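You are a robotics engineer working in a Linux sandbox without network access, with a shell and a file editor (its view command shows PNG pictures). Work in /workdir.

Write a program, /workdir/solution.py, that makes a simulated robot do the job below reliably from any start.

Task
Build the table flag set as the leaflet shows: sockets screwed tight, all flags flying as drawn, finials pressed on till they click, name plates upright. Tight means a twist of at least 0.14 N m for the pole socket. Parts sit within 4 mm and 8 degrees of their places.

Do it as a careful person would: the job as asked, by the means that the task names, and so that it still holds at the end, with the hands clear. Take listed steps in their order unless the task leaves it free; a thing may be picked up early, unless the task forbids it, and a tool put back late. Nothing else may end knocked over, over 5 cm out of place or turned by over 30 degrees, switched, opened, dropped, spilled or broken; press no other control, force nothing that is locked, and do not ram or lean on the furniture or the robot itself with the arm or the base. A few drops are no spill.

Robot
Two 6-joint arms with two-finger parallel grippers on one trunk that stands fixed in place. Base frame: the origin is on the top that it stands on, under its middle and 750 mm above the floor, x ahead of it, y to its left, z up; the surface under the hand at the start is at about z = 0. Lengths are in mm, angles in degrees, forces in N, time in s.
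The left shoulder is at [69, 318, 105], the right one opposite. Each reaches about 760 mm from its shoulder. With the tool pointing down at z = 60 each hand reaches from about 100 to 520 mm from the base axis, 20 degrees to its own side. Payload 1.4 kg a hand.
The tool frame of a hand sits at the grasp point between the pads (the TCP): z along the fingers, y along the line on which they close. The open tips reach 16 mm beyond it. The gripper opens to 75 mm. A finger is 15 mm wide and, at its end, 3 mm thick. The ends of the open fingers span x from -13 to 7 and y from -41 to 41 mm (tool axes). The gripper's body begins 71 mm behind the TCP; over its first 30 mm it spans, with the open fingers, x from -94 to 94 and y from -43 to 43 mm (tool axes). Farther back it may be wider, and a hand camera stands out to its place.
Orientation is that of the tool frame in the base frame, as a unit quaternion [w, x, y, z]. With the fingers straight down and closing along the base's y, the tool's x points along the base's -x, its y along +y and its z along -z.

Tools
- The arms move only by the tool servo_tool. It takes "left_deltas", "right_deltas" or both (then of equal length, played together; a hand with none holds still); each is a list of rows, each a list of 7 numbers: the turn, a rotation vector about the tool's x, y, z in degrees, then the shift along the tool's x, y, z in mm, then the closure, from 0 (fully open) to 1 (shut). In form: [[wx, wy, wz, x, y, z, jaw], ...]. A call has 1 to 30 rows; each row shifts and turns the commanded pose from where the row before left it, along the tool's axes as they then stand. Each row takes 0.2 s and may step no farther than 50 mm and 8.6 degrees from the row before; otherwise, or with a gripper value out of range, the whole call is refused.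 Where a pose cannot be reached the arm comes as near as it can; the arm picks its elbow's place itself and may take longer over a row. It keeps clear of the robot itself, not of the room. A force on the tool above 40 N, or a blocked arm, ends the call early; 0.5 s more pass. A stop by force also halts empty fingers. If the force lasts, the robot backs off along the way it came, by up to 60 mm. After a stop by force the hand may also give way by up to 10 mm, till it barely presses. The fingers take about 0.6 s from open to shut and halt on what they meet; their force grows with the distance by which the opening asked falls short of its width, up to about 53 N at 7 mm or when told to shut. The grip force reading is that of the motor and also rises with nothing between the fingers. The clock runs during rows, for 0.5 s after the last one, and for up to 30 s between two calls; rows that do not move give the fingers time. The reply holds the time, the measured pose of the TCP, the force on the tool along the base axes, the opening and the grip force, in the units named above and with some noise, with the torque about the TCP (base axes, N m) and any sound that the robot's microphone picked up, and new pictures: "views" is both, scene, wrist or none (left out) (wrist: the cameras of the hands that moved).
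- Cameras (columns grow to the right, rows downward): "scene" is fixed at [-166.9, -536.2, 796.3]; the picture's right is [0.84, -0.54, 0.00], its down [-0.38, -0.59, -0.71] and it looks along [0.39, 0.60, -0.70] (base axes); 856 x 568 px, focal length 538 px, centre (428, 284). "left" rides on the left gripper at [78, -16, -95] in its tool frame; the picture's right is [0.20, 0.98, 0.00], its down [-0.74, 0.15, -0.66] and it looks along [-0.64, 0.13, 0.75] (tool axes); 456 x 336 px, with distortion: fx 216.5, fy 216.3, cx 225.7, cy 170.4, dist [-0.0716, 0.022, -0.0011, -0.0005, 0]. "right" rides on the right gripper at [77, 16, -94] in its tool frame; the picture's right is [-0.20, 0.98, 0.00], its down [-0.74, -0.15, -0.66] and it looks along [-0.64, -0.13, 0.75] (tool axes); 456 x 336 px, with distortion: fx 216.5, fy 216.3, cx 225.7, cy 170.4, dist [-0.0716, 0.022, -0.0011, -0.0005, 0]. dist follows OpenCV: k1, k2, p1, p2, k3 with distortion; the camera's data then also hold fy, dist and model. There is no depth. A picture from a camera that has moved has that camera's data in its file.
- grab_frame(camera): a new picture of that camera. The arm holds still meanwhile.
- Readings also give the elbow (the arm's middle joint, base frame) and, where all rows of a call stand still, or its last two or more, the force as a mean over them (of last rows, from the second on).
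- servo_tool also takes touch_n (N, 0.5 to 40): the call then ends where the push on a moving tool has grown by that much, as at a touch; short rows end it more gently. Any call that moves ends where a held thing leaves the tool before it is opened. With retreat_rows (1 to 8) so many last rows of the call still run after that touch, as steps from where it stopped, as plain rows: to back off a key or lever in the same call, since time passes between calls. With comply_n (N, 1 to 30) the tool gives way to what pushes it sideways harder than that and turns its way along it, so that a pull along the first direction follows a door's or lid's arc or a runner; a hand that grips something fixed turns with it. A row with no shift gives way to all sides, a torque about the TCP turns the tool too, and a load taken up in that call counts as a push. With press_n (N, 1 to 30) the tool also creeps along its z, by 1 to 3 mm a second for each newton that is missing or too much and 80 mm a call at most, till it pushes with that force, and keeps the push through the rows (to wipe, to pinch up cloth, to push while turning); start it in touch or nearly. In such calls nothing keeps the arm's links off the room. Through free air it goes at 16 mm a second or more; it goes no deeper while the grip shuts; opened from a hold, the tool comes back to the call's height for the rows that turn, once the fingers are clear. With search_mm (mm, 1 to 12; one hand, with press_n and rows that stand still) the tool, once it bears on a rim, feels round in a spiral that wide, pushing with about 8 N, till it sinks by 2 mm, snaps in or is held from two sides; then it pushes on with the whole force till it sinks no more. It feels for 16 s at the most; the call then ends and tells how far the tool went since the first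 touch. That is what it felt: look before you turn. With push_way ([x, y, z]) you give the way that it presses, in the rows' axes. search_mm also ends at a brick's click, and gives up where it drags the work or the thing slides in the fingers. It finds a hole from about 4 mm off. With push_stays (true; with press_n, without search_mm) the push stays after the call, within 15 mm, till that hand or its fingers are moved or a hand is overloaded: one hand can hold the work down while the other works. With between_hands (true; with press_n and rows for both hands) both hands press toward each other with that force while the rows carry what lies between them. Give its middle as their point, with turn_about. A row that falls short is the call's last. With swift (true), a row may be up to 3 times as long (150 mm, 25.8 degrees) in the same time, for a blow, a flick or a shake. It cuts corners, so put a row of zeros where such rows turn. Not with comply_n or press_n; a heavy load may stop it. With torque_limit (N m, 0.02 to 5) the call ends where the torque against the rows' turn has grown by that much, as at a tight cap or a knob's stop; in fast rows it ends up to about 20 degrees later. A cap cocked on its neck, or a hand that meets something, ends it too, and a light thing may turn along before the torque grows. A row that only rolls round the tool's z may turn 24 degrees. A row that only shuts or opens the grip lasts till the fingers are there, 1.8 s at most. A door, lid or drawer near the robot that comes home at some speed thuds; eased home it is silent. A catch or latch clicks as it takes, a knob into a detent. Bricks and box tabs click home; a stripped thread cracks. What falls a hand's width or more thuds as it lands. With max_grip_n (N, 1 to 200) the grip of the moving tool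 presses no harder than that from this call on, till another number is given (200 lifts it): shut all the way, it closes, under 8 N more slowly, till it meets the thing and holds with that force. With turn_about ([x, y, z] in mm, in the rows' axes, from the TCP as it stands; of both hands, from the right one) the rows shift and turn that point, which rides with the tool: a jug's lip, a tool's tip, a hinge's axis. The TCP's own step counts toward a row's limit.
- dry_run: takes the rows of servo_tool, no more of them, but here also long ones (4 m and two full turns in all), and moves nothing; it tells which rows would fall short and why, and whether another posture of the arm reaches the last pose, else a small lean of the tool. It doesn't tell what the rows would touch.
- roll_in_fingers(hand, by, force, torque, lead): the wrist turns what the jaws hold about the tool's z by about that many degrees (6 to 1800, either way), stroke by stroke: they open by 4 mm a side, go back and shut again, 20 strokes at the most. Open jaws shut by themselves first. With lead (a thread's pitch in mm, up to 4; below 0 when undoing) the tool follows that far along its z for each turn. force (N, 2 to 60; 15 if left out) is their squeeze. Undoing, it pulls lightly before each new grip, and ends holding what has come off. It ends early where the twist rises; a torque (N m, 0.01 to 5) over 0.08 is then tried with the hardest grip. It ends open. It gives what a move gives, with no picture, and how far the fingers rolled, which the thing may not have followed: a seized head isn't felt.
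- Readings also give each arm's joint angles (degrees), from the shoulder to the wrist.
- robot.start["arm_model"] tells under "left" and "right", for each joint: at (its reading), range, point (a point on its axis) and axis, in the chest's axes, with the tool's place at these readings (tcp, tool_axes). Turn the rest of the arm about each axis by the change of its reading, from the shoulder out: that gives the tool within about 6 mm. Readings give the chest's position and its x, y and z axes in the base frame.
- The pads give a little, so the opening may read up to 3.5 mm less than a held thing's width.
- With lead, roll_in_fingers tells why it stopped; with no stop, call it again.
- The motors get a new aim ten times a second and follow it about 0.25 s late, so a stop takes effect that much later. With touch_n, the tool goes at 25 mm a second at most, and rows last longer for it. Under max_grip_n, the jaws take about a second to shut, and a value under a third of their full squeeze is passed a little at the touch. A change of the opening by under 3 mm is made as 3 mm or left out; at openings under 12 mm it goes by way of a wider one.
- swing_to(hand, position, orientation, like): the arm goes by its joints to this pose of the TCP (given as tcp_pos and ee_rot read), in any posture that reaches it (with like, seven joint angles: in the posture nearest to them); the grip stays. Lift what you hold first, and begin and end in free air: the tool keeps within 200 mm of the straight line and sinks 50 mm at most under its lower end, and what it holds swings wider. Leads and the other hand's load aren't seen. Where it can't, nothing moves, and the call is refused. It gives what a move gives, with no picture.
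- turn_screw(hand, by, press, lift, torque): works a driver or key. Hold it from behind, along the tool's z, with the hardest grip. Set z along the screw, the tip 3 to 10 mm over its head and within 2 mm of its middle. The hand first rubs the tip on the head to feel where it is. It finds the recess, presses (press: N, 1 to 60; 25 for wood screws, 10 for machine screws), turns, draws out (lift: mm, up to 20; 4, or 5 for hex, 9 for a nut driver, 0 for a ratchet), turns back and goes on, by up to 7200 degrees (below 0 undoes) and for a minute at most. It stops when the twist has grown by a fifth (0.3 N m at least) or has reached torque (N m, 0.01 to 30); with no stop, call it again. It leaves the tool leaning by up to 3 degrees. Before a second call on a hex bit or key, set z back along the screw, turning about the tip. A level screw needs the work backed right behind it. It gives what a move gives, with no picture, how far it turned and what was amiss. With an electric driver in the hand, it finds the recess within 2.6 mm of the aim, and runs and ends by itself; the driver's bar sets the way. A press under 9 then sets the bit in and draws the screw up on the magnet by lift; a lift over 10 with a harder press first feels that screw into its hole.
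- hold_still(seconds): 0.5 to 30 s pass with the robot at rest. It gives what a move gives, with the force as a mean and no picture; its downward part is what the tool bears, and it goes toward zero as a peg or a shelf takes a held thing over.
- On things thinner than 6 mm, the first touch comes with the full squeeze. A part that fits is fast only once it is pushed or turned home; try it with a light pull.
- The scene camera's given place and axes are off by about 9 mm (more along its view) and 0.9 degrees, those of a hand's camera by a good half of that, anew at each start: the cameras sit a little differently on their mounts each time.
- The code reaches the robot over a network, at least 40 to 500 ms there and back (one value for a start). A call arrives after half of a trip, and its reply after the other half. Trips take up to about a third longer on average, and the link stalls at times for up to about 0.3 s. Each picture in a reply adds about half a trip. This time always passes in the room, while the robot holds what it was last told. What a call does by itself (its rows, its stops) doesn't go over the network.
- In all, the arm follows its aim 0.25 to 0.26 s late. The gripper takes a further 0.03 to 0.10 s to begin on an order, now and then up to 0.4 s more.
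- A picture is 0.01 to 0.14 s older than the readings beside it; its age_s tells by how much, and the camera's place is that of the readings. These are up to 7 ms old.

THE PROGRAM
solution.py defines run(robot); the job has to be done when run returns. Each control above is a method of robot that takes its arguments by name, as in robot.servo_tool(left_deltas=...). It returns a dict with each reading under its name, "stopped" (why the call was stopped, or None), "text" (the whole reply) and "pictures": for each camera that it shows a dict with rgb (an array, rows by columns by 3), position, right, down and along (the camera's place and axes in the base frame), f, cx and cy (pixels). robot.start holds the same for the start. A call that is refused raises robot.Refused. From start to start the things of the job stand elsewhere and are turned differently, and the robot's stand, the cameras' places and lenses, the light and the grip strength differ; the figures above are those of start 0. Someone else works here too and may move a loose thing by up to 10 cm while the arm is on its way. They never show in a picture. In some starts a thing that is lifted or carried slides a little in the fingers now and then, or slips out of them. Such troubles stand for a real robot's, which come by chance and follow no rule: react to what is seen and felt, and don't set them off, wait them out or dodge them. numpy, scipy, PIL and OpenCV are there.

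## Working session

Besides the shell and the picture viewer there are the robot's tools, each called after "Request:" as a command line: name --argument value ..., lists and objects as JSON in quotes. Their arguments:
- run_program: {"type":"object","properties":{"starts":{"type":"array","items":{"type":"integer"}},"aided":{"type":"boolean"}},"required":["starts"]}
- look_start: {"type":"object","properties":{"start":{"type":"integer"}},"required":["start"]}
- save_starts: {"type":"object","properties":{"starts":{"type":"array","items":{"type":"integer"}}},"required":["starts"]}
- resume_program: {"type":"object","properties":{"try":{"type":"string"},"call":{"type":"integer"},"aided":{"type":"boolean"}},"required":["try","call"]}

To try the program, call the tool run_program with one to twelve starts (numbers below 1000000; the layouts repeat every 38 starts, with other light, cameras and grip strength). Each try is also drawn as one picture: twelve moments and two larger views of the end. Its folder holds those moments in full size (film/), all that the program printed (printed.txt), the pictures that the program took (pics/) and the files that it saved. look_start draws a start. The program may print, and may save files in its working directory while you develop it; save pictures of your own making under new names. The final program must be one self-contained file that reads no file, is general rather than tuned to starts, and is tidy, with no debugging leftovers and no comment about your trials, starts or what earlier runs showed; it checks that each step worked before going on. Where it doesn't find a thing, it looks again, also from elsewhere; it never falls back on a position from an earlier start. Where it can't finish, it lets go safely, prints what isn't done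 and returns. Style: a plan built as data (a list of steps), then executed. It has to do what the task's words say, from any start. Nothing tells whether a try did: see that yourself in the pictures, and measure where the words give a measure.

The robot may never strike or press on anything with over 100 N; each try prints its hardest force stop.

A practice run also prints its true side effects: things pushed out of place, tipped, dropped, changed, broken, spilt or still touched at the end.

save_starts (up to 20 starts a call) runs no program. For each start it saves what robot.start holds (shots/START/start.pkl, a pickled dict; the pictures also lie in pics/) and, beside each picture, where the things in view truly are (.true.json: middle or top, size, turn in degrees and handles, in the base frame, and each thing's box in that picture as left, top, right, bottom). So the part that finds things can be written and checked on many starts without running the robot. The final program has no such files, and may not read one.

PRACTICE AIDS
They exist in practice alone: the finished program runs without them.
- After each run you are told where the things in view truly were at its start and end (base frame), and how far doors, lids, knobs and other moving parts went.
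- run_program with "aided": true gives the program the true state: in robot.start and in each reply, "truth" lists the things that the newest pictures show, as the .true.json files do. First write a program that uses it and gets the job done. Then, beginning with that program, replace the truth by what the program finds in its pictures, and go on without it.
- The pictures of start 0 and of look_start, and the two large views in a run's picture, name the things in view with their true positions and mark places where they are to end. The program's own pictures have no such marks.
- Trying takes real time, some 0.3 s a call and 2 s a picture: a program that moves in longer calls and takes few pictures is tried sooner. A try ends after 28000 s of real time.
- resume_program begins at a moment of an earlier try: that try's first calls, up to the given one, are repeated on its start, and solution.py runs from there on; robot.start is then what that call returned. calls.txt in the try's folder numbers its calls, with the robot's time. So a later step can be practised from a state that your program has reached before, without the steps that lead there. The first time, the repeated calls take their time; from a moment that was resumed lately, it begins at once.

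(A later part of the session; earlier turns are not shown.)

```bash
cd /workdir && head -c 5500 runs/026_start1/printed.txt
```

```text
resumed (np.float64(0.0), '/workdir/runs/025_start1/ck_0479.pkl') 12 hang_flag
## fly_flag [2]
    flag seen 0.61 0.65 [  0.39  -0.33  -3.09   0.97   3.31 -18.09]
    push right -18.0866936314932 30.0 14
    pushed [-1.64 -1.39 -2.06  0.15  0.28 -0.06]
    flag seen 0.68 0.70 [ 2.97  0.17 -4.62  0.94  3.35  0.26]
== ck 493 clock 1334 cpu 2 next 13 fly_flag
[('flag set base', [274.0, 11.0, 17.0], -10.0, 0), ('chinese table flag', [413.0, -264.0, 12.0], -45.0, 90), ('office flag', [287.0, 11.0, 146.0], -32.0, 3), ('german table flag', [396.0, 6.0, 146.0], -10.0, 4)]
## fly_flag [1]
    flag seen 0.50 0.61 [  0.79  -0.08  -2.55   0.68   2.75 -21.95]
    push right -21.948283559368676 20.0 15
    pushed [-0.45  0.13 -2.41 -0.19  0.39 -0.01]
    flag seen 0.69 0.75 [ 1.97 -0.9  -2.76  0.25  3.15  1.19]
== ck 509 clock 1375 cpu 3 next 14 fly_flag
[('flag set base', [274.0, 11.0, 17.0], -10.0, 0), ('chinese table flag', [413.0, -264.0, 12.0], -45.0, 90), ('office flag', [293.0, 26.0, 146.0], -9.0, 3), ('german table flag', [396.0, 6.0, 146.0], -10.0, 4)]
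## hang_flag [0]
    Chinese flag scores 0.79, 2.7 mm from where it was, lean 90
    move: right cost 12.0 grasp at [-4.33 13.34 35.33] tilt 70 goal [153.04  50.8  121.71] lean 0
    confirmed 0.08 0.63 [ 0.47  0.3  -0.18 -0.49  0.06 -0.01]
      line up [-0.57  0.02 -0.5 ] [-0.01 -0.14  0.13 -0.23  0.03  0.04]
    pick miss [-1.7   0.06  3.34  0.01  0.19 -0.02]
    in hand: width 13.3 support 0.30 n 98 [ 0.89 -0.31 -1.21 -0.72  0.8  -2.96] [0.54 0.19 0.51 0.29 0.41 0.3 ]
    move: right cost 4.0 grasp at [-6.11 15.26 37.82] tilt 69 goal [153.04  50.8  121.71] lean 0
    flag yaw -150.0 14.6 22
    in hand: width 13.3 support 0.82 n 98 [-0.7   0.18 -0.22  0.93 -1.33 -1.6 ] [0.46 0.18 0.42 0.19 0.22 0.17]
    pole seen 0.00 nan [0. 0. 0.] [0. 0. 0.]
      line up [-0.38 -0.18 -3.18] [-0.09  0.11 -0.35  0.47 -0.39 -0.23]
    in hand: width 13.3 support 0.80 n 98 [ 0.07  0.04 -0.01  0.07 -0.11 -0.05] [0.46 0.18 0.41 0.18 0.22 0.17]
    side view 0.83 n 115 [-1.06 -1.45  0.54] angle 89.60356819611445
    in hand: width 13.3 support 0.86 n 194 [-0.09 -0.03 -0.05 -0.05  0.16  0.08] [0.3  0.13 0.26 0.12 0.18 0.12]
    pole seen 0.88 0.88 [-0.35  1.81 -0.16] [ 0.02  0.31 -0.  ]
      line up [-0.08 -0.19 -1.49] [-0.08 -0.07 -0.37  0.31 -0.39 -0.02]
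      line up [-0.68  0.07 -1.24] [-0.12 -0.04 -0.58  0.54 -0.34 -0.42]
      line up [0.16 0.35 4.37] [-0.11 -0.03 -0.26  0.21 -0.26 -0.14]
      line up [-0.51  0.21  0.49] [-0.14  0.02 -0.31  0.33 -0.22 -0.22]
    peck [0. 0.] above [-0.54  0.1   3.49] reached [ -1.11   0.59 -12.43] [2.8 0.1 2.6]
    lower 65.12310109384086 [0. 0. 0. 0. 0. 0.] [2.8 0.1 2.6] 16.0 13.3
    lower 41.019653450446384 [  0.61   0.54 -24.11  -0.25   0.3   -0.26] [ 0.5 -0.4  1.4] 7.3 13.6
    lower 18.911348578115565 [ -1.2   -0.4  -46.23   0.16  -0.1   -0.08] [-0.9 -1.2  0.4] 6.9 13.6
    lower -1.822693052420135 [ -0.74  -0.65 -67.07   0.66  -0.12   0.23] [ 1.6 -0.4  2.5] 7.6 13.6
== ck 539 clock 1454 cpu 5 next 15 hang_flag
[('flag set base', [274.0, 11.0, 17.0], -10.0, 0), ('chinese table flag', [101.0, 40.0, 146.0], -162.0, 3), ('office flag', [293.0, 26.0, 146.0], -9.0, 3), ('german table flag', [396.0, 6.0, 146.0], -10.0, 4)]
## fly_flag [0]
    flag seen 0.84 0.89 [  -1.89    1.03   -3.86    4.96    0.87 -151.02]
    push right -151.07799499902956 20.0 58
    pushed [ 0.03  0.48 -0.08 -0.07  0.08 -0.25]
    flag seen 0.71 0.86 [ 1.62 -0.47 -3.5   1.22  2.91  2.23]
    push right 2.2662407447648856 20.0 8
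    pushed [-0.12  0.67 -1.24 -0.06  0.02 -0.06]
    flag seen 0.84 0.95 [ 1.31 -0.36 -3.79  1.29  3.09  2.2 ]
    push right 2.2338707887940354 20.0 8
    pushed [ 0.36  2.6   0.21  0.36 -0.14 -0.25]
    flag seen 0.83 0.89 [ 1.84 -0.48 -4.    1.5   2.8   2.38]
    push right 2.4181295783958374 20.0 8
    pushed [ 0.58  0.45 -0.41 -0.29 -0.26 -0.08]
    flag seen 0.74 0.87 [ 1.9  -0.56 -3.72  1.26  2.53  2.06]
    push right 2.084446116819021 20.0 8
    pushed [ 1.29 -0.36 -0.94 -0.01  0.04 -0.43]
    flag seen 0.81 0.91 [ 1.79 -0.53 -3.95  1.36  3.05  2.46]
    push right 2.500974371299959 20.0 8
    pushed [-0.47 -0.6  -1.68 -0.42 -0.24 -0.27]
    flag seen 0.76 0.83 [ 1.62 -0.53 -3.66  1.36  3.16  2.16]
    push right 2.2042813464441933 20.0 8
    pushed [ 0.59  0.79 -0.47 -0.31 -0.24 -0.06]
TROUBLE the Chinese flag doesn't stay along the base
    flag seen 0.84 0.90 [ 1.74 -0.58 -3.68  1.28  2.92  2.34]
    push right 2.373532671070935 20.0 8
    pushed [ 1.13 -1.98 -1.06 -0.26 -0.37 -0.28]
    flag seen 0.82 0.90 [ 1.52 -0.79 -4.    1.08  2.89  2.19]
    push right 2.2181660350333017 20.0 8
    pushed [ 0.59  0.64 -1.27 -0.24 -0.15 -0.3 ]
    flag seen 0.79 0.91 [ 1.25 -0.34 -3.84  1.2   2.89  2.15]
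    push right 2.184147435468602 20.0 8
    pushed [ 0.82 -0.1  -0.12 -0.21 -0.44 -0.22]
    flag seen 0.75 0.93 [ 1.44 -0.77 -3.86  1.2   2.68  2.25]
    push right 2.2749443210594613 20.0 8
    pushed [ 1.03 -0.15 -0.34 -0.01 -0.31 -0.29]
    flag seen 0.72 0.82 [ 1.31 -0.77 -3.71  1.    2.88  2.17]
    push right 2.1988144494767625 20.0 8
    pushed [ 1.36 -0.04 -0.52 -0.21 -0.34 -0.31]
    flag seen 0.84 0.87 [ 1.31 -0.5  -3.63  1.34  3.11  2.27]
    push right 2.3067122186498605 20.0 8
    pushed [ 0.77 -0.8  -2.73 -0.34 -0.14 -0.3 ]
    flag seen 0.72 0.85 [ 0.83 -0.46 -3.26  1.52  2.6   2.4 ]
    push right 2.435614687533321 20.0 8
    pushed [-0.95 -1.4  -0.38 -0.28  0.18 -0.12]
TROUBLE the Chinese flag doesn't stay along 
```

View /workdir/runs/026_start1/film.png

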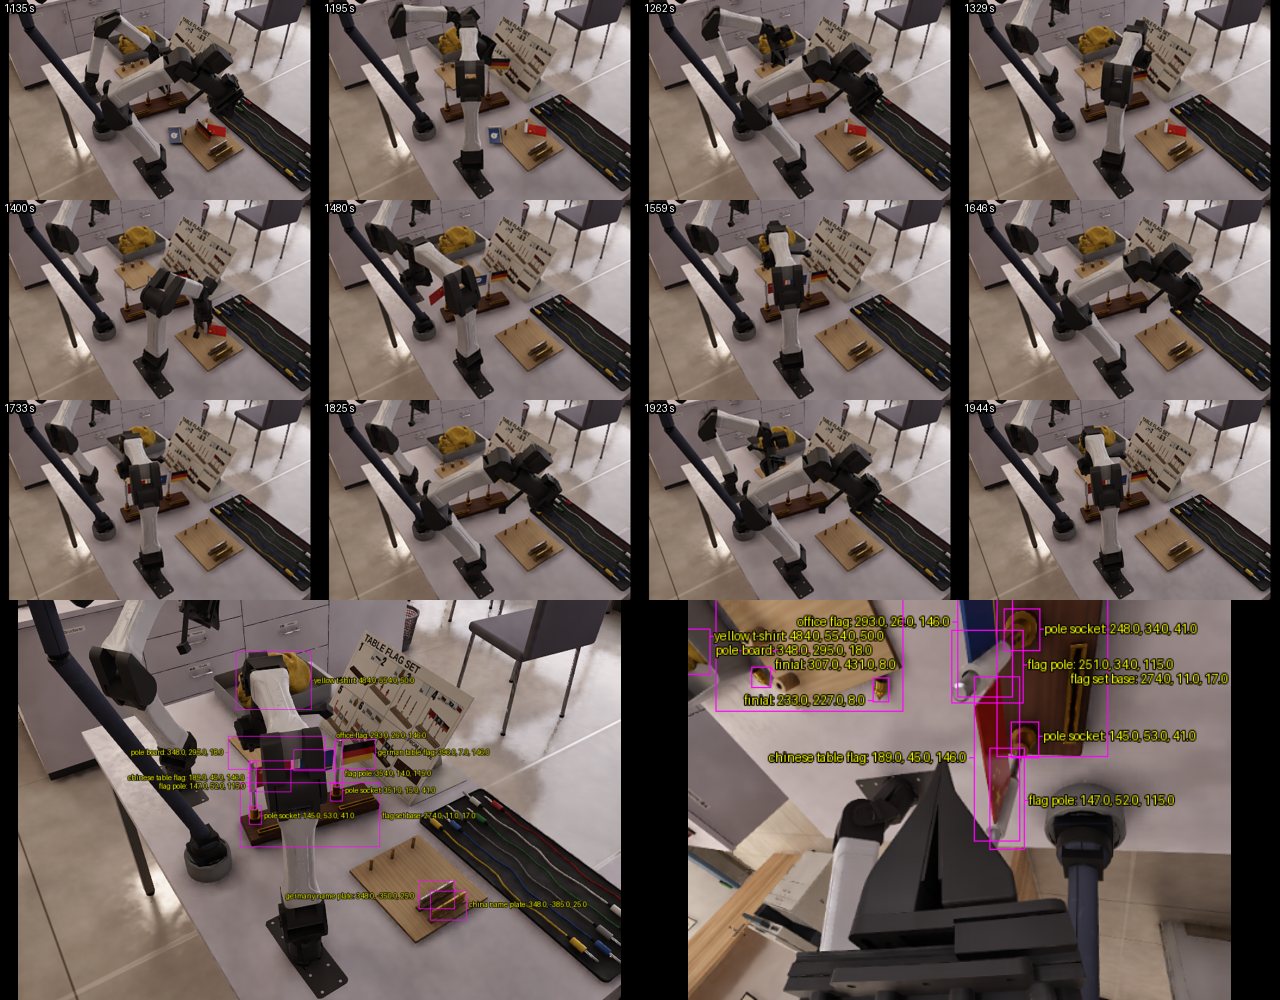

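```bash
cd /workdir && python - <<'E'
p='src/m_fitting.py'; s=open(p).read()
s=s.replace('''    seen = fit_thing(thing.kind, thing.pose, views, cell.others(thing), slack, (6, 4, 3, 2), carry(inverse(thing.pose), [point])[0])
''','''    start = shift(*thing.pose[:2, 3]) @ turn(Z, heading(thing.pose)) if thing.kind is BASE else thing.pose
    seen = fit_thing(thing.kind, start, views, cell.others(thing), slack, (6, 4, 3, 2), carry(inverse(thing.pose), [point])[0])
''')
open(p,'w').write(s)
p='src/p_flags.py'; s=open(p).read()
s=s.replace("sunk = -9 - (tips","sunk = -13 - (tips")
s=s.replace('''def best_push(cell, k, start, way):
    """An arm and a path of its tool that push the cloth from an angle round to the base's x, or else a good part of the way."""
    flag, axis = cell.mounted[FLAGS[k], k], seat(cell, STUDS[k], CLOTH_TOP)
    axis[:2, 3] = flag.at(0, 0, 30)[:2]
''','''def best_push(cell, k, start, end):
    """An arm and a path of its tool that push the cloth from one angle round to another, or else half of the way."""
    flag, axis, way = cell.mounted[FLAGS[k], k], seat(cell, STUDS[k], CLOTH_TOP), np.sign(end - start)
    axis[:2, 3] = flag.at(0, 0, 52)[:2] if abs(start) < 30 else cell.mounted[POLE, k].at(0, 0, 135)[:2]
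''')
s=s.replace("ends = start - 12 * way, start * (1 - share)","ends = start - 12 * way, start + share * (end - start)")
s=s.replace('''    flag = cell.mounted[FLAGS[k], k]
    for _ in range(7):
        angle = sight_flag(cell, k)
        if abs(angle) < 2:
            return
''','''    flag, end = cell.mounted[FLAGS[k], k], None
    for count in range(8):
        angle = sight_flag(cell, k)
        if abs(angle) < max(2.2, 0.7 * count):
            return
        end = 0 if end is None or abs(angle) > 8 else np.clip(end - 0.8 * angle, -5, 5)
''')
s=s.replace("best_push(cell, k, angle, -np.sign(angle))","best_push(cell, k, angle, end)")
open(p,'w').write(s)
open('src/q_finials.py','w').write('''

# ---------------------------------------------------------------- finials

FINIAL_GRIPS = Grips(FINIAL, 15.2, 27, 25, lambda x, height, tilt, depth: ((height - 10) / 4) ** 2 + (tilt / 60) ** 2 + ((depth - 7) / 7) ** 2,
                     [0], (7, 9.5, 12), ROUND, np.arange(-135, 136, 7.5), (3, 6, 9.5, 11, 12.5))
FINIAL_END_GRIPS = Grips(FINIAL, 27.5, 40, 10, lambda x, height, tilt, depth: 2 + ((depth - 6) / 7) ** 2,
                         [0], [0], (0, 180), np.arange(-180, 180, 7.5), (6, 9.5, 12), shift(z=13.75) @ turn(X, 90))
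FINIAL_RESTS = ((FINIAL.rests[0], (0, 8, -8, 15, -15)), (FINIAL.rests[1], (0, -11, 10, -22, 20)))
FINIAL_SEATED = POLE_TOP - 10


def lowest_tip(grasps, width):
    """How low the fingers reach in the frame of the part that they hold."""
    tips = moved_balls(grasps, gripper_balls(1, width)[:2 * len(FINGER_BALLS)])
    return (tips[..., 2] - tips[..., 3]).min(-1)


def finial_errand(cell, finial, k):
    def move(arm, grips, grasps, costs):
        fit = (lean(grasps) > 100) & (lowest_tip(grasps, grips.width) > -2) & (grips is FINIAL_GRIPS)
        return cheapest_move(cell, arm, finial, grips, grasps[fit], costs[fit], all_round(seat(cell, STUDS[k], FINIAL_SEATED)), 0, LIFT)

    return Errand(finial, (FINIAL_GRIPS,), LIFT, move, FINIAL_RESTS)
''')
E
cat > x2.py <<'E'
def test_finial(cell,k):
    finial,pole=cell.loose(FINIAL)[0],cell.mounted[POLE,k]
    move=fetch(cell,finial_errand(cell,finial,k)); arm=move.arm
    move.goal[:2,3]=pole.at(0,0,158)[:2]
    insert(cell,move,pole,POLE_TOP-FINIAL_SEATED,(1.3,1.3),7)
    print('q',arm.read)
    arm.set_opening(0,max_grip_n=200)
    for f in (3,6,9,12,15,18,21,24):
        off=arm.push_offset(finial.pose[:3,3],-f*UP); print(f,'off',off)
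        if arm.leeway(arm.joints+off)<1: break
        push(arm,finial.pose[:3,3],-f*UP)
        state_line(arm,str((inverse(pole.pose)@finial.pose)[:3,3])); print(truths(cell,'finial'),[k for k in arm.reply if not k.startswith(('left','right'))])
    push(arm,finial.pose[:3,3],0*UP)
    check_grip(arm); state_line(arm,str((inverse(pole.pose)@finial.pose)[:3,3]));print(truths(cell,'finial','flag pole'))
    let_go(arm); cell.mounted[FINIAL,k]=finial; withdraw(arm)
STEPS=[(take_stock,)]+[(f,k) for k in range(3) for f in (place_socket,screw_socket)]+[(place_pole,k) for k in range(3)]+[(hang_flag,2),(hang_flag,1),(fly_flag,2),(fly_flag,1),(hang_flag,0),(fly_flag,0),(test_finial,0)]
def run(robot):
    cell,i,state=begin(robot)
    try:
        for i in range(i,len(STEPS)):
            f,*a=STEPS[i]; print('##',f.__name__,a)
            for n in range(2):
                try: f(cell,*a); break
                except Trouble as t: print('TROUBLE',t)
            else: break
            checkpoint(cell,i+1,f.__name__)
            print(truths(cell,'table flag','office','base'))
    except Exception: traceback.print_exc(file=sys.stdout)
    finish(cell)
E
cat > t25.py <<'E'
from ck import *
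import time
cell=ckpt('026_start1',539)
for f in cell.loose(FINIAL):
  f.pose=squared_up(f.pose)
  for k in range(3):
    t=time.time(); e=finial_errand(cell,f,k); m=next_move(cell,e,f,2)
    print(k,f.pose[:3,3],lean(f.pose).round(),m and (m.arm.name,round(m.cost,1),m.grasp[:3,3],round(180-lean(m.grasp)),m.goal[:3,3],m.arm.solve(m.goal@m.grasp)),round(time.time()-t,1))
E
python t25.py && python build.py dev.py x2.py
```

```text
0 [404.82 190.22  15.15] 88.0 ('left', np.float64(10.7), array([-8.16,  0.  , 21.52]), 45, array([290.  , 120.  ,   2.37]), array([-13.01,  10.82, 128.69,  42.4 ,  30.24, -87.69])) 1.8
1 [404.82 190.22  15.15] 88.0 ('left', np.float64(10.7), array([-8.16,  0.  , 21.52]), 45, array([ 210.  , -100.  ,    1.51]), array([-88.15,  35.75,  95.21,  47.61, -36.18,  92.29])) 1.7
2 [404.82 190.22  15.15] 88.0 ('left', np.float64(10.8), array([-8.16,  0.  , 21.52]), 45, array([ 210.  , -100.  ,    1.51]), array([-88.15,  35.75,  95.21,  47.61, -36.18,  92.29])) 1.7
0 [335.09 421.41   9.24] 103.0 None 0.0
1 [335.09 421.41   9.24] 103.0 None 0.0
2 [335.09 421.41   9.24] 103.0 None 0.0
0 [254.93 215.3    5.85] 84.0 ('left', np.float64(15.2), array([-12.27,   0.  ,  14.58]), 82, array([ 275.16, -120.  ,    7.48]), array([-68.63,  42.89,  71.1 ,  63.48,  -6.22, 111.5 ])) 0.5
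1 [254.93 215.3    5.85] 84.0 ('left', np.float64(15.0), array([-12.27,   0.  ,  14.58]), 82, array([ 275.16, -120.  ,    7.48]), array([-68.63,  42.89,  71.1 ,  63.48,  -6.22, 111.5 ])) 0.5
2 [254.93 215.3    5.85] 84.0 ('left', np.float64(15.0), array([-12.27,   0.  ,  14.58]), 82, array([ 275.16, -120.  ,    7.48]), array([-68.63,  42.89,  71.1 ,  63.48,  -6.22, 111.5 ])) 0.5
```

```bash
cd /workdir && cat > t25.py <<'E'
from ck import *
import time
cell=ckpt('026_start1',539)
G=FINIAL_GRIPS; print(len(G.tools))
for f in cell.loose(FINIAL):
  f.pose=squared_up(f.pose); print(f.pose[:3,3],lean(f.pose),heading(f.pose,Z),'low',carry(f.pose,FINIAL.corners)[:,2].min())
  for arm in cell.arms:
    tools,hand=f.pose@G.tools,work_hand(arm,G)
    a=(np.abs(tools[:, 2, Y]) < 0.55) & (tools[:, 2, Z] < 0.2); b=a&above_table(tools,hand); r=np.isfinite(reach_costs(arm,tools,35)); 
    g,c=pick_options(cell,arm,f,G,35)
    print('  ',arm.name,a.sum(),b.sum(),(b&r).sum(),len(g),sorted(set((180-lean(g)).round())), ((lean(g)>100)&(lowest_tip(g,15)>-2)).sum() if len(g) else 0)
for k in range(3):
  for arm in cell.arms:
    goals=all_round(seat(cell,STUDS[k],FINIAL_SEATED))
    sel=np.flatnonzero((np.abs(G.tools[:,2,3]-20)<30)&(np.abs(G.tools[:,Y,Y]-1)<1e-6))
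    out={}
    for t in (0,15,30,45,60,75,90):
        ss=[i for i in sel if abs(180-lean(G.tools[i])-t)<1][:]
        T=(goals[:,None]@G.tools[ss]).reshape(-1,4,4); c=reach_costs(arm,T,35); ok=np.isfinite(c)
        rc=room_costs(cell.space(arm,work_hand(arm,G),[]),T[ok],35) if ok.any() else np.zeros(0)
        out[t]=(len(T),int(ok.sum()),int(np.isfinite(rc).sum()))
    print(k,arm.name,out)
E
python t25.py
```

```text
13320
[404.82 190.22  15.15] 87.79286686324947 127.26465333016368 low 7.789005919217014
   left 3060 1307 433 154 [np.float64(45.0), np.float64(52.0), np.float64(60.0), np.float64(68.0), np.float64(75.0), np.float64(82.0), np.float64(90.0), np.float64(97.0), np.float64(105.0)] 0
   right 3060 1307 103 0 [] 0
[335.09 421.41   9.24] 102.56132285998733 163.4007624681309 low -1.5142803571667152
   left 2700 200 83 0 [] 0
   right 2700 200 0 0 [] 0
[254.93 215.3    5.85] 84.01545226881416 143.0285605850072 low -1.330832370851927
   left 3150 176 77 26 [np.float64(75.0), np.float64(82.0), np.float64(90.0), np.float64(97.0), np.float64(105.0)] 0
   right 3150 176 5 5 [np.float64(82.0), np.float64(90.0)] 0
0 left {0: (360, 0, 0), 15: (720, 0, 0), 30: (720, 77, 77), 45: (720, 114, 114), 60: (720, 114, 99), 75: (720, 99, 83), 90: (720, 41, 41)}
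0 right {0: (360, 0, 0), 15: (720, 0, 0), 30: (720, 111, 111), 45: (720, 150, 150), 60: (720, 149, 104), 75: (720, 135, 75), 90: (720, 90, 60)}
1 left {0: (360, 0, 0), 15: (720, 0, 0), 30: (720, 102, 102), 45: (720, 136, 124), 60: (720, 149, 105), 75: (720, 117, 84), 90: (720, 78, 56)}
1 right {0: (360, 0, 0), 15: (720, 0, 0), 30: (720, 111, 105), 45: (720, 150, 135), 60: (720, 146, 116), 75: (720, 120, 105), 90: (720, 90, 86)}
2 left {0: (360, 0, 0), 15: (720, 0, 0), 30: (720, 73, 73), 45: (720, 124, 124), 60: (720, 155, 140), 75: (720, 148, 127), 90: (720, 105, 59)}
2 right {0: (360, 0, 0), 15: (720, 0, 0), 30: (720, 69, 69), 45: (720, 134, 119), 60: (720, 159, 141), 75: (720, 150, 144), 90: (720, 105, 89)}
```

```bash
cd /workdir && python - <<'E'
p='src/q_finials.py'; s=open(p).read()
s=s.replace('''    """How low the fingers reach in the frame of the part that they hold."""
    tips = moved_balls(grasps, gripper_balls(1, width)[:2 * len(FINGER_BALLS)])
    return (tips[..., 2] - tips[..., 3]).min(-1)
''','''    """How low the fingers reach beside the part that they hold, in its frame."""
    tips = moved_balls(grasps, gripper_balls(1, width)[:2 * len(FINGER_BALLS)])
    return np.where(length(tips[..., :2]) < width / 2 + 4, tips[..., 2] - tips[..., 3], 99).min(-1)
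''')
open(p,'w').write(s)
p='src/j_moves.py'; s=open(p).read()
s=s.replace('''    tools, hand = thing.pose @ grips.tools, work_hand(arm, grips)
''','''    sunk = -gap_to_things(moved_balls(thing.pose, np.pad(thing.kind.corners, ((0, 0), (0, 1)))), cell.all(POLE_BOARD, FLAG_BOARD))
    tools, hand = shift(z=np.clip(sunk, 0, 3)) @ thing.pose @ grips.tools, work_hand(arm, grips)
''')
open(p,'w').write(s)
E
cat > t25.py <<'E'
from ck import *
import time
cell=ckpt('026_start1',539)
G=FINIAL_GRIPS; print(len(G.tools))
for f in cell.loose(FINIAL):
  f.pose=squared_up(f.pose); print(f.pose[:3,3],lean(f.pose),heading(f.pose,Z),'low',carry(f.pose,FINIAL.corners)[:,2].min())
  for arm in cell.arms[:1]:
    g,c=pick_options(cell,arm,f,G,35)
    print('  ',arm.name,len(g),sorted(set((180-lean(g)).round().astype(int).tolist())), ((lean(g)>100)&(lowest_tip(g,15)>-2)).sum() if len(g) else 0)
    if not len(g):
        tools,hand=shift(z=1.5)@f.pose@G.tools,work_hand(arm,G)
        ok=(np.abs(tools[:, 2, Y]) < 0.55) & (tools[:, 2, Z] < 0.2)&above_table(tools,hand)&np.isfinite(reach_costs(arm,tools,35))
        for t in cell.others(f):
            gp=gap_to_things(moved_balls(tools[ok],hand),[t])
            if (gp<1.5).any(): print(t.kind.name,t.pose[:3,3],np.sort(gp)[[0,len(gp)//2,-1]])
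  for k in range(3):
    t=time.time(); e=finial_errand(cell,f,k); m=next_move(cell,e,f,2)
    print(k,m and (m.arm.name,round(m.cost,1),m.grasp[:3,3],round(180-lean(m.grasp)),m.goal[:3,3],m.arm.solve(m.goal@m.grasp)),round(time.time()-t,1))
E
python t25.py
```

```text
13320
[404.82 190.22  15.15] 87.79286686324947 127.26465333016368 low 7.789005919217014
   left 154 [45, 52, 60, 68, 75, 82, 90, 97, 105] 86
0 ('left', np.float64(5.6), array([-8.16,  0.  , 19.02]), 45, array([152.98,  51.16, 186.71]), array([-103.3 ,  -23.33,  123.32,   66.91,  -42.94,  107.88])) 0.1
1 ('left', np.float64(4.4), array([-9.33,  0.  , 17.87]), 52, array([255.94,  30.59, 186.93]), array([ -24.16,   -7.64,  117.97,   53.77,   51.3 , -110.86])) 0.1
2 ('left', np.float64(3.9), array([-10.35,   0.  ,  16.58]), 60, array([358.91,  10.02, 187.14]), array([ -19.16,   15.91,   97.87,   53.22,   59.68, -105.71])) 0.1
[335.09 421.41   9.24] 102.56132285998733 163.4007624681309 low -1.5142803571667152
   left 4 [75, 82] 2
0 ('left', np.float64(9.3), array([-11.9 ,  -3.19,  14.31]), 75, array([152.98,  51.16, 186.71]), array([-45.06, -54.03, 146.73,  16.53,  39.81,  11.8 ])) 0.0
1 ('left', np.float64(9.3), array([-11.9 ,  -3.19,  14.31]), 75, array([255.94,  30.59, 186.93]), array([-29.61, -26.72, 136.38,   5.91,  54.13,  20.41])) 0.0
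2 ('left', np.float64(9.3), array([-11.9 ,  -3.19,  14.31]), 75, array([358.91,  10.02, 187.14]), array([-28.5 , -10.57, 127.38,  -6.87,  41.25,  12.6 ])) 0.0
[254.93 215.3    5.85] 84.01545226881416 143.0285605850072 low -1.330832370851927
   left 49 [75, 82, 90, 97, 105] 6
0 ('left', np.float64(15.0), array([-12.5 ,   0.  ,  12.96]), 90, array([ 275.16, -120.  ,    7.48]), array([-71.27,  40.88,  76.85,  57.55, -13.42, 109.28])) 0.7
1 ('left', np.float64(14.8), array([-12.5 ,   0.  ,  12.96]), 90, array([ 275.16, -120.  ,    7.48]), array([-71.27,  40.88,  76.85,  57.55, -13.42, 109.28])) 0.7
2 ('left', np.float64(10.7), array([-11.83,   0.  ,  13.66]), 75, array([358.91,  10.02, 187.14]), array([ -18.05,   15.95,  110.1 ,   29.98,   74.13, -115.48])) 0.1
```

```bash
cd /workdir && python build.py dev.py x2.py
```

```text
(no output)
```

Request:
resume_program --try "026_start1" --call 539 --aided true

```text
start 1: the program ran to its end; ended at 1926 s after 199 calls; force stops 0; side effects: flag finial is still touched; picture: runs/027_start1/film.png
truly, at the start (base frame, mm): flag set base middle [275.0, 12.0, 17.0], turned -11.0 degrees; flag pole middle [288.0, 365.0, 87.0], turned -90.0 degrees; chinese table flag middle [410.0, -263.0, 12.0], turned -45.0 degrees; flag pole middle [348.0, 365.0, 87.0], turned -90.0 degrees; office flag middle [252.0, -185.0, 9.0], turned -121.0 degrees; flag pole middle [408.0, 365.0, 87.0], turned -90.0 degrees; german table flag middle [348.0, -252.0, 37.0], turned -90.0 degrees; china name plate middle [348.0, -385.0, 25.0], turned 0.0 degrees; germany name plate middle [348.0, -350.0, 25.0], turned 0.0 degrees; pole socket middle [362.0, 282.0, 20.0], turned 97.0 degrees; finial middle [307.0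, 431.0, 8.0], turned -62.0 degrees; pole socket middle [457.0, 192.0, 16.0], turned -7.0 degrees; finial middle [385.0, 207.0, 16.0], turned -125.0 degrees; pole socket middle [447.0, 260.0, 22.0], turned 57.0 degrees; finial middle [232.0, 227.0, 8.0], turned 34.0 degrees; pole board middle [348.0, 295.0, 18.0], turned -90.0 degrees
truly, at the end (base frame, mm): flag set base middle [274.0, 11.0, 17.0], turned -10.0 degrees; chinese table flag middle [190.0, 44.0, 146.0], turned -11.0 degrees; flag pole middle [251.0, 34.0, 115.0], turned 76.0 degrees; office flag middle [293.0, 26.0, 146.0], turned -10.0 degrees; flag pole middle [354.0, 14.0, 115.0], turned 97.0 degrees; german table flag middle [396.0, 7.0, 146.0], turned -10.0 degrees; china name plate middle [348.0, -385.0, 25.0], turned 0.0 degrees; germany name plate middle [348.0, -350.0, 25.0], turned 0.0 degrees; pole socket middle [248.0, 34.0, 41.0], turned 92.0 degrees; finial middle [307.0, 431.0, 8.0], turned -62.0 degrees; pole socket middle [351.0, 15.0, 41.0], turned 48.0 degrees; finial middle [147.0, 56.0, 221.0], turned 138.0 degrees; pole socket middle [145.0, 53.0, 41.0], turned 28.0 degrees; finial middle [233.0, 227.0, 8.0], turned 37.0 degrees; flag board middle [348.0, -295.0, 21.0], turned -90.0 degrees; pole board middle [348.0, 295.0, 18.0], turned -90.0 degrees
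56  0.15  1.5 ]
    peck [0.25 0.25] above [ 0.59 -1.78  4.2 ] reached [-0.72 -7.16 -0.21] [-0.5 -0.5  3.1]
      line up [ 0.04 -1.74  0.  ] [ 0.81 -1.5   1.2  -0.42  0.05  1.23]
      line up [ 0.67 -0.73  2.31] [ 0.71 -1.5   1.34 -0.63  0.08  1.13]
      line up [-1.16 -1.13  0.26] [ 0.88 -1.5   1.3  -0.67  0.18  1.46]
      line up [-0.77 -2.26  1.75] [ 0.97 -1.5   1.34 -0.67  0.28  1.5 ]
    peck [0.25 0.5 ] above [-0.04 -1.85  4.78] reached [-1.66 -7.18 -0.08] [ 2.4 -1.   3.7]
      line up [ 0.08 -2.23  2.  ] [ 0.91 -1.5   1.5  -1.01  0.31  1.5 ]
    in hand: width 15.5 support 0.73 n 50 [ 0.36 -0.57 -0.86 -0.18  0.1   0.44] [0.16 0.21 0.91 0.89 0.88 0.96]
    side view 0.67 n 125 [-1.67  1.84 -1.94] angle 78.9185936952899
    in hand: width 15.5 support 0.81 n 111 [ 0.04 -0.02  0.09 -0.19  0.06 -0.06] [0.12 0.17 0.44 0.82 0.57 0.95]
    pole seen 0.81 0.81 [ 1.87 -0.22  0.  ] [0.3  0.35 0.  ]
      line up [-0.71 -2.74  1.88] [ 1.   -1.5   1.5  -0.85  0.4   1.47]
      line up [ 0.96 -2.96  1.71] [ 0.72 -1.5   1.5  -0.73  0.26  1.19]
      line up [-0.96 -1.76 -1.5 ] [ 0.78 -1.5   1.37 -0.63  0.23  1.29]
      line up [-1.72 -2.14  1.38] [ 0.9  -1.5   1.43 -0.7   0.21  1.31]
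    peck [0.25 0.5 ] above [-1.01 -1.92  4.42] reached [-1.04 -8.16 -0.84] [-1.  -2.3  3.8]
      line up [ 0.54 -1.22  1.29] [ 0.7  -1.5   1.49 -0.75  0.11  1.14]
      line up [-0.25 -0.89 -1.29] [ 0.76 -1.5   1.29 -0.68  0.17  1.32]
      line up [-0.1  -2.16  0.87] [ 0.71 -1.5   1.32 -0.63  0.14  1.26]
      line up [-0.21 -2.35  1.71] [ 0.7  -1.5   1.38 -0.61  0.15  1.24]
    peck [0.25 0.5 ] above [ 0.51 -1.81  4.75] reached [ 0.41 -6.5  -1.37] [-0.2 -1.4  2. ]
      line up [-0.62 -3.36  2.74] [ 0.74 -1.5   1.5  -0.81  0.22  1.06]
      line up [-0.56 -2.12  0.23] [ 0.79 -1.5   1.43 -0.71  0.26  1.09]
      line up [-0.45 -1.73 -0.07] [ 0.81 -1.5   1.34 -0.6   0.27  1.15]
      line up [ 0.2  -1.68 -0.13] [ 0.71 -1.5   1.26 -0.48  0.19  0.93]
    peck [0.  0.5] above [ 0.53 -1.11  2.9 ] reached [ 0.76 -5.43 -1.97] [-0.7 -1.1  2.3]
      line up [ 0.78 -1.96  0.68] [ 0.51 -1.5   1.3  -0.39  0.21  0.76]
      line up [ 0.6  -0.65  0.9 ] [ 0.39 -1.5   1.32 -0.49  0.16  0.64]
      line up [-0.38 -1.08 -1.29] [ 0.33 -1.49  1.13 -0.29  0.04  0.58]
      line up [0.49 0.47 0.18] [ 0.32 -1.39  0.97 -0.23  0.08  0.6 ]
    peck [0.   0.75] above [0.39 1.31 3.17] reached [ 0.97 -2.07 -2.27] [-1.5 -1.5  3.4]
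TROUBLE the finial doesn't find its seat
end clock 1926.1 cpu 6 calls 738
```

```bash
cd /workdir && cut -c1-220 runs/027_start1/printed.txt | head -60; python - <<'E'
from vv import *
run='027_start1'; ims=[]
for c in calls(run):
    v=vload(run,c)
    if v.held is not None and len(ims)<12:
        pole=min([t for t in v.things if t.kind is POLE],key=lambda t:length(t.at(0,0,158)-v.held.middle()))
        ims.append(shot(v,v.held.pose[:3,3],30,250,[v.held,pole],f'{c}'))
    elif c>560 and len(ims)<12:
        f=max([t for t in v.things if t.kind is FINIAL],key=lambda t:t.pose[2,3]); ims.append(shot(v,f.pose[:3,3],30,250,[f],f'{c}s'))
cv2.imwrite('v/a.png',mont(ims,4))
E
```

```text
resumed (np.float64(0.0), '/workdir/runs/026_start1/ck_0539.pkl') 15 hang_flag
## fly_flag [0]
    flag seen 0.82 0.85 [  -1.78    0.61   -3.76    5.06    0.93 -151.26]
    push right -151.3252729746438 20.0 58
    pushed [-0.32 -0.74 -0.34 -0.34 -0.03 -0.  ]
    flag seen 0.71 0.85 [ 1.66 -0.39 -3.29  1.38  2.93  2.04]
== ck 557 clock 1514 cpu 2 next 16 fly_flag
[('flag set base', [274.0, 11.0, 17.0], -10.0, 0), ('chinese table flag', [189.0, 45.0, 146.0], -8.0, 3), ('office flag', [293.0, 26.0, 146.0], -10.0, 3), ('german table flag', [396.0, 7.0, 146.0], -10.0, 4)]
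## test_finial [0]
    finial scores 0.93, 2.8 mm from where it was, lean 86
    move: left cost 4.7 grasp at [-8.16  0.   19.02] tilt 45 goal [152.98  51.16 186.71] lean 0
    confirmed 0.70 0.98 [ 0.24  0.25 -0.75 -0.61 -1.21 -0.42]
      line up [-0.16 -0.69  2.12] [ 0.09  0.31 -0.03 -0.    0.07  0.25]
      line up [-0.76 -0.73  0.66] [ 0.09  0.38 -0.04 -0.05 -0.07  0.32]
      line up [-0.54 -0.06 -0.16] [ 0.06  0.36 -0.01 -0.13 -0.15  0.35]
    pick miss [ 0.1   0.25  0.76 -0.16  0.08  0.08]
    in hand: width 15.5 support 0.93 n 55 [-0.39 -0.02  0.98  0.43 -0.16  0.03] [0.22 0.2  0.94 0.84 0.89 0.96]
    move: left cost 2.2 grasp at [-9.36 -0.06 17.57] tilt 45 goal [152.98  51.16 186.71] lean 0
    in hand: width 15.5 support 0.72 n 52 [-0.43  0.08 -0.9  -0.14 -1.13 -0.1 ] [0.23 0.21 0.97 0.83 1.   0.96]
    pole seen 0.00 nan [0. 0. 0.] [0. 0. 0.]
      line up [-0.83 -2.2   0.74] [ 0.08 -0.42  0.27 -0.04  0.07  0.05]
    in hand: width 15.5 support 0.80 n 53 [ 0.3  -0.03 -0.17 -0.07 -0.26  0.02] [0.26 0.2  0.96 0.8  0.96 0.96]
    side view 0.66 n 139 [-1.43 -1.07 -0.62] angle 81.07389718814284
    in hand: width 15.5 support 0.83 n 116 [-0.08 -0.12 -0.22 -0.54  0.75  0.07] [0.15 0.17 0.43 0.72 0.7  0.95]
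    pole seen 0.67 0.87 [ 2.89  2.9  -0.  ] [ 0.18  0.1  -0.  ]
      line up [ 0.35  1.03 -1.75] [ 0.19 -0.5  -0.   -0.1   0.3   0.27]
      line up [-0.87 -0.84  1.51] [ 0.28 -0.57  0.16 -0.2   0.3   0.38]
      line up [-0.45 -0.11  3.14] [ 0.31 -0.57  0.37 -0.43  0.27  0.43]
      line up [ 0.37  0.85 -1.16] [ 0.26 -0.45  0.23 -0.35  0.21  0.32]
    peck [0. 0.] above [0.2  0.91 1.84] reached [ 0.2  -1.28 -2.16] [ 0.3 -1.4  3.4]
      line up [-0.31 -0.19  1.1 ] [ 0.26 -0.49  0.38 -0.55  0.14  0.21]
    peck [ 0.   -0.75] above [-0.35 -1.58  4.24] reached [ 0.59  0.08 -2.36] [-0.8 -2.8  2.7]
      line up [ 0.63 -0.29  1.13] [ 0.23 -0.69  0.49 -0.71  0.32  0.41]
      line up [-1.24  0.35  0.58] [ 0.4  -0.65  0.5  -0.83  0.28  0.81]
      line up [-0.14 -1.21 -0.21] [ 0.37 -0.66  0.43 -0.64  0.26  0.77]
      line up [ 0.61  1.28 -0.65] [ 0.3  -0.56  0.33 -0.68  0.2   0.64]
    peck [-1.  0.] above [-0.65  1.38  2.36] reached [-0.3   0.79 -2.13] [-1.7 -2.1  4.4]
      line up [-0.59 -0.13 -0.73] [ 0.37 -0.51  0.2  -0.56  0.12  0.68]
      line up [-0.21 -0.01  0.07] [ 0.4  -0.5   0.18 -0.57  0.14  0.67]
    peck [ 1.  -0.5] above [ 0.8  -0.55  3.07] reached [ 1.04 -1.32 -2.4 ] [-1.4 -2.7  3.9]
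      line up [-0.49 -0.41  0.39] [ 0.48 -0.64  0.28 -0.7   0.14  0.82]
    in hand: width 15.5 support 0.77 n 52 [-0.08  0.02 -0.14 -0.19  0.64 -0.05] [0.25 0.21 0.96 0.83 0.95 0.96]
    side view 0.63 n 129 [-1.61  0.39  0.44] angle 77.76501027048937
    in hand: width 15.5 support 0.81 n 112 [ 0.05 -0.1  -0.17 -1.27  1.98  0.04] [0.14 0.17 0.44 0.81 0.59 0.95]
    pole seen 0.50 0.71 [1.04 1.07 0.  ] [ 0.   -0.82 -0.  ]
      line up [1.29 0.16 1.61] [ 0.33 -0.39  0.18 -0.5   0.32  0.52]
      line up [-0.9  -0.93  1.5 ] [ 0.45 -0.5   0.32 -0.61  0.37  0.66]
      line up [-0.48  0.16  0.21] [ 0.48 -0.63  0.43 -0.82  0.32  0.85]
    peck [0. 0.] above [-0.5   0.06  3.21] reached [ 0.04  0.02 -2.2 ] [-2.4 -2.   3.9]
      line up [-0.8  -1.11 -1.67] [ 0.61 -0.8   0.24 -0.58  0.36  0.91]
      line up [ 0.09 -0.5   1.17] [ 0.51 -0.66  0.25 -0.47  0.24  0.65]
      line up [ 0.08 -0.28 -0.44] [ 0.44 -0.63  0.22 -0.38  0.13  0.65]
    peck [1. 0.] above [ 1.13 -0.26  2.55] reached [ 1.09 -0.94 -2.42] [-1.2 -1.4  3.9]
      line up [-0.76 -0.15  0.13] [ 0.53 -0.65  0.25 -0.45  0.05  0.76]
      line up [ 0.14  0.73 -0.79] [ 0.54 -0.59  0.14 -0.46  0.06  0.75]
      line up [ 0.11 -1.03 -0.13] [ 0.5  -0.7   0.17 -0.43  0.06  0.66]
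      line up [-0.19 -0.38 -0.12] [ 0.47 -0.67  0.16 -0.35 -0.02  0.64]
    peck [0.25 1.5 ] above [0.14 1.09 2.88] reached [ 0.96 -0.46 -2.5 ] [-1.1 -2.6  3.8]
      line up [ 1.36 -1.06  1.01] [ 0.19 -0.88  0.32 -0.29  0.01  0.49]
      line up [-0.58 -0.25 -0.98] [ 0.28 -0.82  0.16 -0.14  0.04  0.48]
```

View /workdir/v/a.png

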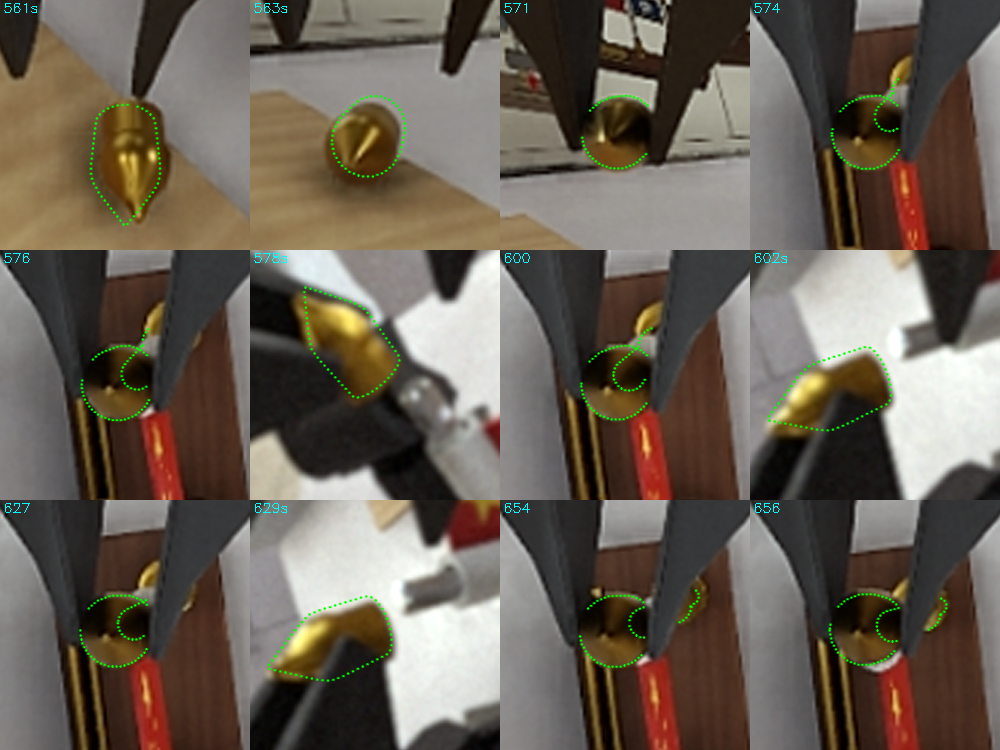

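```bash
cd /workdir && python - <<'E'
p='src/h_parts.py'; s=open(p).read()
s=s.replace('''POLE = Kind("pole", [lathe([(0, 3.85), (157, 3.85), (158, 3.1)], "steel"), lathe([(78.6, 6.4), (82.8, 6.4)], "steel")])''',
'''POLE = Kind("pole", [lathe([(0, 3.85), (145, 3.85)], "steel"), lathe([(145, 3.85), (157, 3.85), (158, 3.1)], "steel"),
                     lathe([(78.6, 6.4), (82.8, 6.4)], "steel")])''')
open(p,'w').write(s)
p='src/l_handling.py'; s=open(p).read()
old=s[s.index("def side_view"):s.index("def close_on")]
new='''def side_views(cell, arm, own):
    """Pictures of the held part's foot from the other hand, placed by where they show this hand.

    One is enough if the hand's own camera looks at the foot from the side, too."""
    other, part, views = cell.other(arm), arm.held, []
    foot, hand = part.pose[:3, 3], gripper_pieces(arm.tool, arm.width)
    solids = [Solid(carry(T, solid.corners), solid.colour) for solid, T in hand + part.pieces()]
    slanting = own.shows([foot - 10 * UP]) > 0.5 and unit(own.camera[:3, 3] - foot)[Z] < 0.8
    cell.busy = arm
    try:
        for _ in range(3):
            view = cell.look_at(foot, 165, skip=[part], square_to=views[-1] if views else own, elevation=25)
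            fit = fit_outline(solids, np.eye(4), [view], (3, 3, 3, 0.05, 0.05, 0.05), reaches=(8, 5, 3, 2), pivot=foot)
            print(f"    side view {fit.support:.2f} n {fit.count}", fit.pose[:3, 3], "way", unit(view.camera[:3, 3] - foot))
            view = view.moved(inverse(fit.pose), 0.4)
            view.covers = view.covers + hand
            view.open = np.uint8(255) * view.open_area(2)
            views += [view] * (fit.support > 0.4)
            if len(views) + slanting >= 2:
                break
    except Trouble as trouble:
        print(trouble)
    finally:
        cell.park(other)
        cell.busy = None
    return views


'''
s=s.replace(old,new); open(p,'w').write(s)
p='src/m_fitting.py'; s=open(p).read()
s=s.replace("side_view(cell, arm, views[0])","side_views(cell, arm, views[0])").replace("(2.5, 2.5, 1, 0.6, 0.6, 0.2)","(2.5, 2.5, 2, 0.6, 0.6, 0.2)")
open(p,'w').write(s)
s=open('x2.py').read()
s=s.replace("    insert(cell,move,pole,POLE_TOP-FINIAL_SEATED,(1.3,1.3),7)\n","""    at=inverse(pole.pose)@move.goal@shift(z=POLE_TOP-FINIAL_SEATED)
    tool=lambda h: pole.pose@shift(z=h)@at@arm.grasp
    cell.go(arm,arm.postures(tool(17))); arm.line_up(tool(3),-UP,.6,2,inverse(arm.grasp)[:3,3])
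    views=[check_grip(arm)]; views+=side_views(cell,arm,views[0]); fit_grasp(arm,views); arm.taken=arm.grasp
    sight(cell,pole,views,pole.at(0,0,158)); at[:3,3]=(0,0,158)
    arm.line_up(tool(3),-UP,.5,4,inverse(arm.grasp)[:3,3]); print('above',(inverse(pole.pose)@finial.pose)[:3,3])
    arm.glide(shift(z=-9)@arm.tool,3); print('reached',(inverse(pole.pose)@finial.pose)[:3,3])
""").replace("    print('q',arm.read)\n","    print('q',arm.read); checkpoint(cell,99,'peck')\n").replace("state_line(arm,str((inverse(pole.pose)@finial.pose)[:3,3])); print(truths(cell,'finial'),[k for k in arm.reply if not k.startswith(('left','right'))])","state_line(arm,str((inverse(pole.pose)@finial.pose)[:3,3]))")
s=s.replace("let_go(arm); cell.mounted[FINIAL,k]=finial; withdraw(arm)","let_go(arm); cell.mounted[FINIAL,k]=finial; withdraw(arm); look_round(cell,finial.middle(),150,2,elevation=20,skip=[finial,pole]);print(truths(cell,'finial','flag pole'))")
open('x2.py','w').write(s)
E
python build.py dev.py x2.py
```

```text
(no output)
```

Request:
resume_program --try "027_start1" --call 557 --aided true

```text
start 1: the program ran to its end; ended at 1668 s after 66 calls; force stops 0; side effects: none; picture: runs/028_start1/film.png
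truly, at the start (base frame, mm): flag set base middle [275.0, 12.0, 17.0], turned -11.0 degrees; flag pole middle [288.0, 365.0, 87.0], turned -90.0 degrees; chinese table flag middle [410.0, -263.0, 12.0], turned -45.0 degrees; flag pole middle [348.0, 365.0, 87.0], turned -90.0 degrees; office flag middle [252.0, -185.0, 9.0], turned -121.0 degrees; flag pole middle [408.0, 365.0, 87.0], turned -90.0 degrees; german table flag middle [348.0, -252.0, 37.0], turned -90.0 degrees; china name plate middle [348.0, -385.0, 25.0], turned 0.0 degrees; germany name plate middle [348.0, -350.0, 25.0], turned 0.0 degrees; pole socket middle [362.0, 282.0, 20.0], turned 97.0 degrees; finial middle [307.0, 431.0, 8.0], turned -62.0 degrees; pole socket middle [457.0, 192.0, 16.0], turned -7.0 degrees; finial middle [385.0, 207.0, 16.0], turned -125.0 degrees; pole socket middle [447.0, 260.0, 22.0], turned 57.0 degrees; finial middle [232.0, 227.0, 8.0], turned 34.0 degrees; pole board middle [348.0, 295.0, 18.0], turned -90.0 degrees
truly, at the end (base frame, mm): flag set base middle [274.0, 11.0, 17.0], turned -10.0 degrees; flag pole middle [147.0, 53.0, 115.0], turned -166.0 degrees; chinese table flag middle [190.0, 46.0, 146.0], turned -10.0 degrees; flag pole middle [251.0, 34.0, 115.0], turned 75.0 degrees; office flag middle [293.0, 26.0, 146.0], turned -10.0 degrees; flag pole middle [354.0, 14.0, 115.0], turned 97.0 degrees; german table flag middle [396.0, 7.0, 146.0], turned -10.0 degrees; china name plate middle [348.0, -385.0, 25.0], turned 0.0 degrees; germany name plate middle [348.0, -350.0, 25.0], turned 0.0 degrees; pole socket middle [248.0, 34.0, 41.0], turned 92.0 degrees; pole socket middle [351.0, 15.0, 41.0], turned 48.0 degrees; finial middle [91.0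, 28.0, 8.0], turned -88.0 degrees; pole socket middle [145.0, 53.0, 41.0], turned 28.0 degrees; pole board middle [348.0, 295.0, 18.0], turned -90.0 degrees; flag board middle [348.0, -295.0, 21.0], turned -90.0 degrees; yellow lead middle [503.0, -385.0, 7.0]
5] part [149.32  53.48 193.27] lag [-0.27  0.76  0.61  1.5   0.03 -0.28] F [0.0, 0.9, 3.2] T [0.01, 0.0, 0.01] w 15.2 []
6 off [0.03 1.48 1.41 3.   0.47 0.03]
[ -3.29  -1.86 152.46] part [148.    53.7  193.88] lag [-0.25  1.45  1.38  2.89  0.26 -0.17] F [-0.1, -2.3, 4.3] T [0.07, -0.04, 0.04] w 15.2 []
9 off [0.05 2.22 2.11 4.51 0.68 0.05]
[ -4.56  -1.76 152.93] part [146.78  54.05 194.35] lag [-0.2   2.22  2.01  4.51  0.51 -0.25] F [-0.2, -0.2, 8.1] T [0.08, -0.06, -0.02] w 15.2 []
12 off [0.07 2.96 2.82 6.04 0.89 0.07]
[ -5.47  -1.2  153.48] part [145.99  54.78 194.9 ] lag [-0.23  2.96  2.71  6.14  0.59  0.07] F [0.8, 2.0, 12.7] T [0.05, -0.1, 0.0] w 15.2 []
15 off [0.08 3.71 3.53 7.63 1.04 0.11]
[ -5.72  -2.13 154.01] part [145.56  53.92 195.42] lag [-0.2   3.71  3.52  7.32  0.53  0.11] F [0.8, 0.0, 14.6] T [0.1, -0.13, 0.0] w 15.2 []
18 off [0.1  4.44 4.23 9.13 1.1  0.16]
[ -6.98  -1.59 154.26] part [144.43  54.69 195.67] lag [-0.29  4.48  4.04  9.3   0.69  0.06] F [-0.4, -0.4, 16.2] T [0.2, -0.15, 0.02] w 15.2 []
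21 off [ 0.11  5.19  4.95 10.76  1.15  0.22]
[ -8.02  -2.73 152.84] part [143.2   53.78 194.24] lag [-0.13  5.06  4.74 10.48  0.97  0.42] F [0.0, 1.3, 19.8] T [0.17, -0.22, 0.01] w 15.2 []
24 off [ 0.13  5.91  5.63 12.06  1.25  0.26]
[ -8.2   -3.01 150.11] part [142.97  53.55 191.52] lag [-0.27  5.61  5.35 11.98  0.6   0.38] F [-0.4, 1.1, 23.4] T [0.22, -0.23, 0.0] w 15.2 []
    in hand: width 15.2 support 0.90 n 51 [ 0.55 -0.13 -0.44 -0.62 -0.26 -0.11] [0.74 0.19 0.38 0.53 1.78 0.98]
[ -9.4   -3.07 143.25] part [141.8   53.74 184.65] lag [-0.17 -0.28  0.52  0.1   0.03 -0.31] F [0.6, 1.9, 1.5] T [0.08, 0.01, 0.02] w 15.2 []
[('flag pole', [147.0, 52.0, 115.0], -165.0, 2), ('flag pole', [251.0, 34.0, 115.0], 75.0, 2), ('flag pole', [354.0, 14.0, 115.0], 97.0, 2), ('finial', [307.0, 431.0, 8.0], -62.0, 106), ('finial', [133.0, 55.0, 200.0], 130.0, 3), ('finial', [233.0, 227.0, 8.0], 37.0, 86)]
[('flag pole', [147.0, 53.0, 115.0], -166.0, 2), ('flag pole', [251.0, 34.0, 115.0], 75.0, 2), ('flag pole', [354.0, 14.0, 115.0], 97.0, 2), ('finial', [307.0, 431.0, 8.0], -62.0, 106), ('finial', [91.0, 28.0, 8.0], -88.0, 87), ('finial', [233.0, 227.0, 8.0], 37.0, 86)]
== ck 623 clock 1668 cpu 5 next 17 test_finial
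[('flag set base', [274.0, 11.0, 17.0], -10.0, 0), ('chinese table flag', [190.0, 46.0, 146.0], -10.0, 4), ('office flag', [293.0, 26.0, 146.0], -10.0, 4), ('german table flag', [396.0, 7.0, 146.0], -10.0, 4)]
end clock 1667.6 cpu 5 calls 623
```

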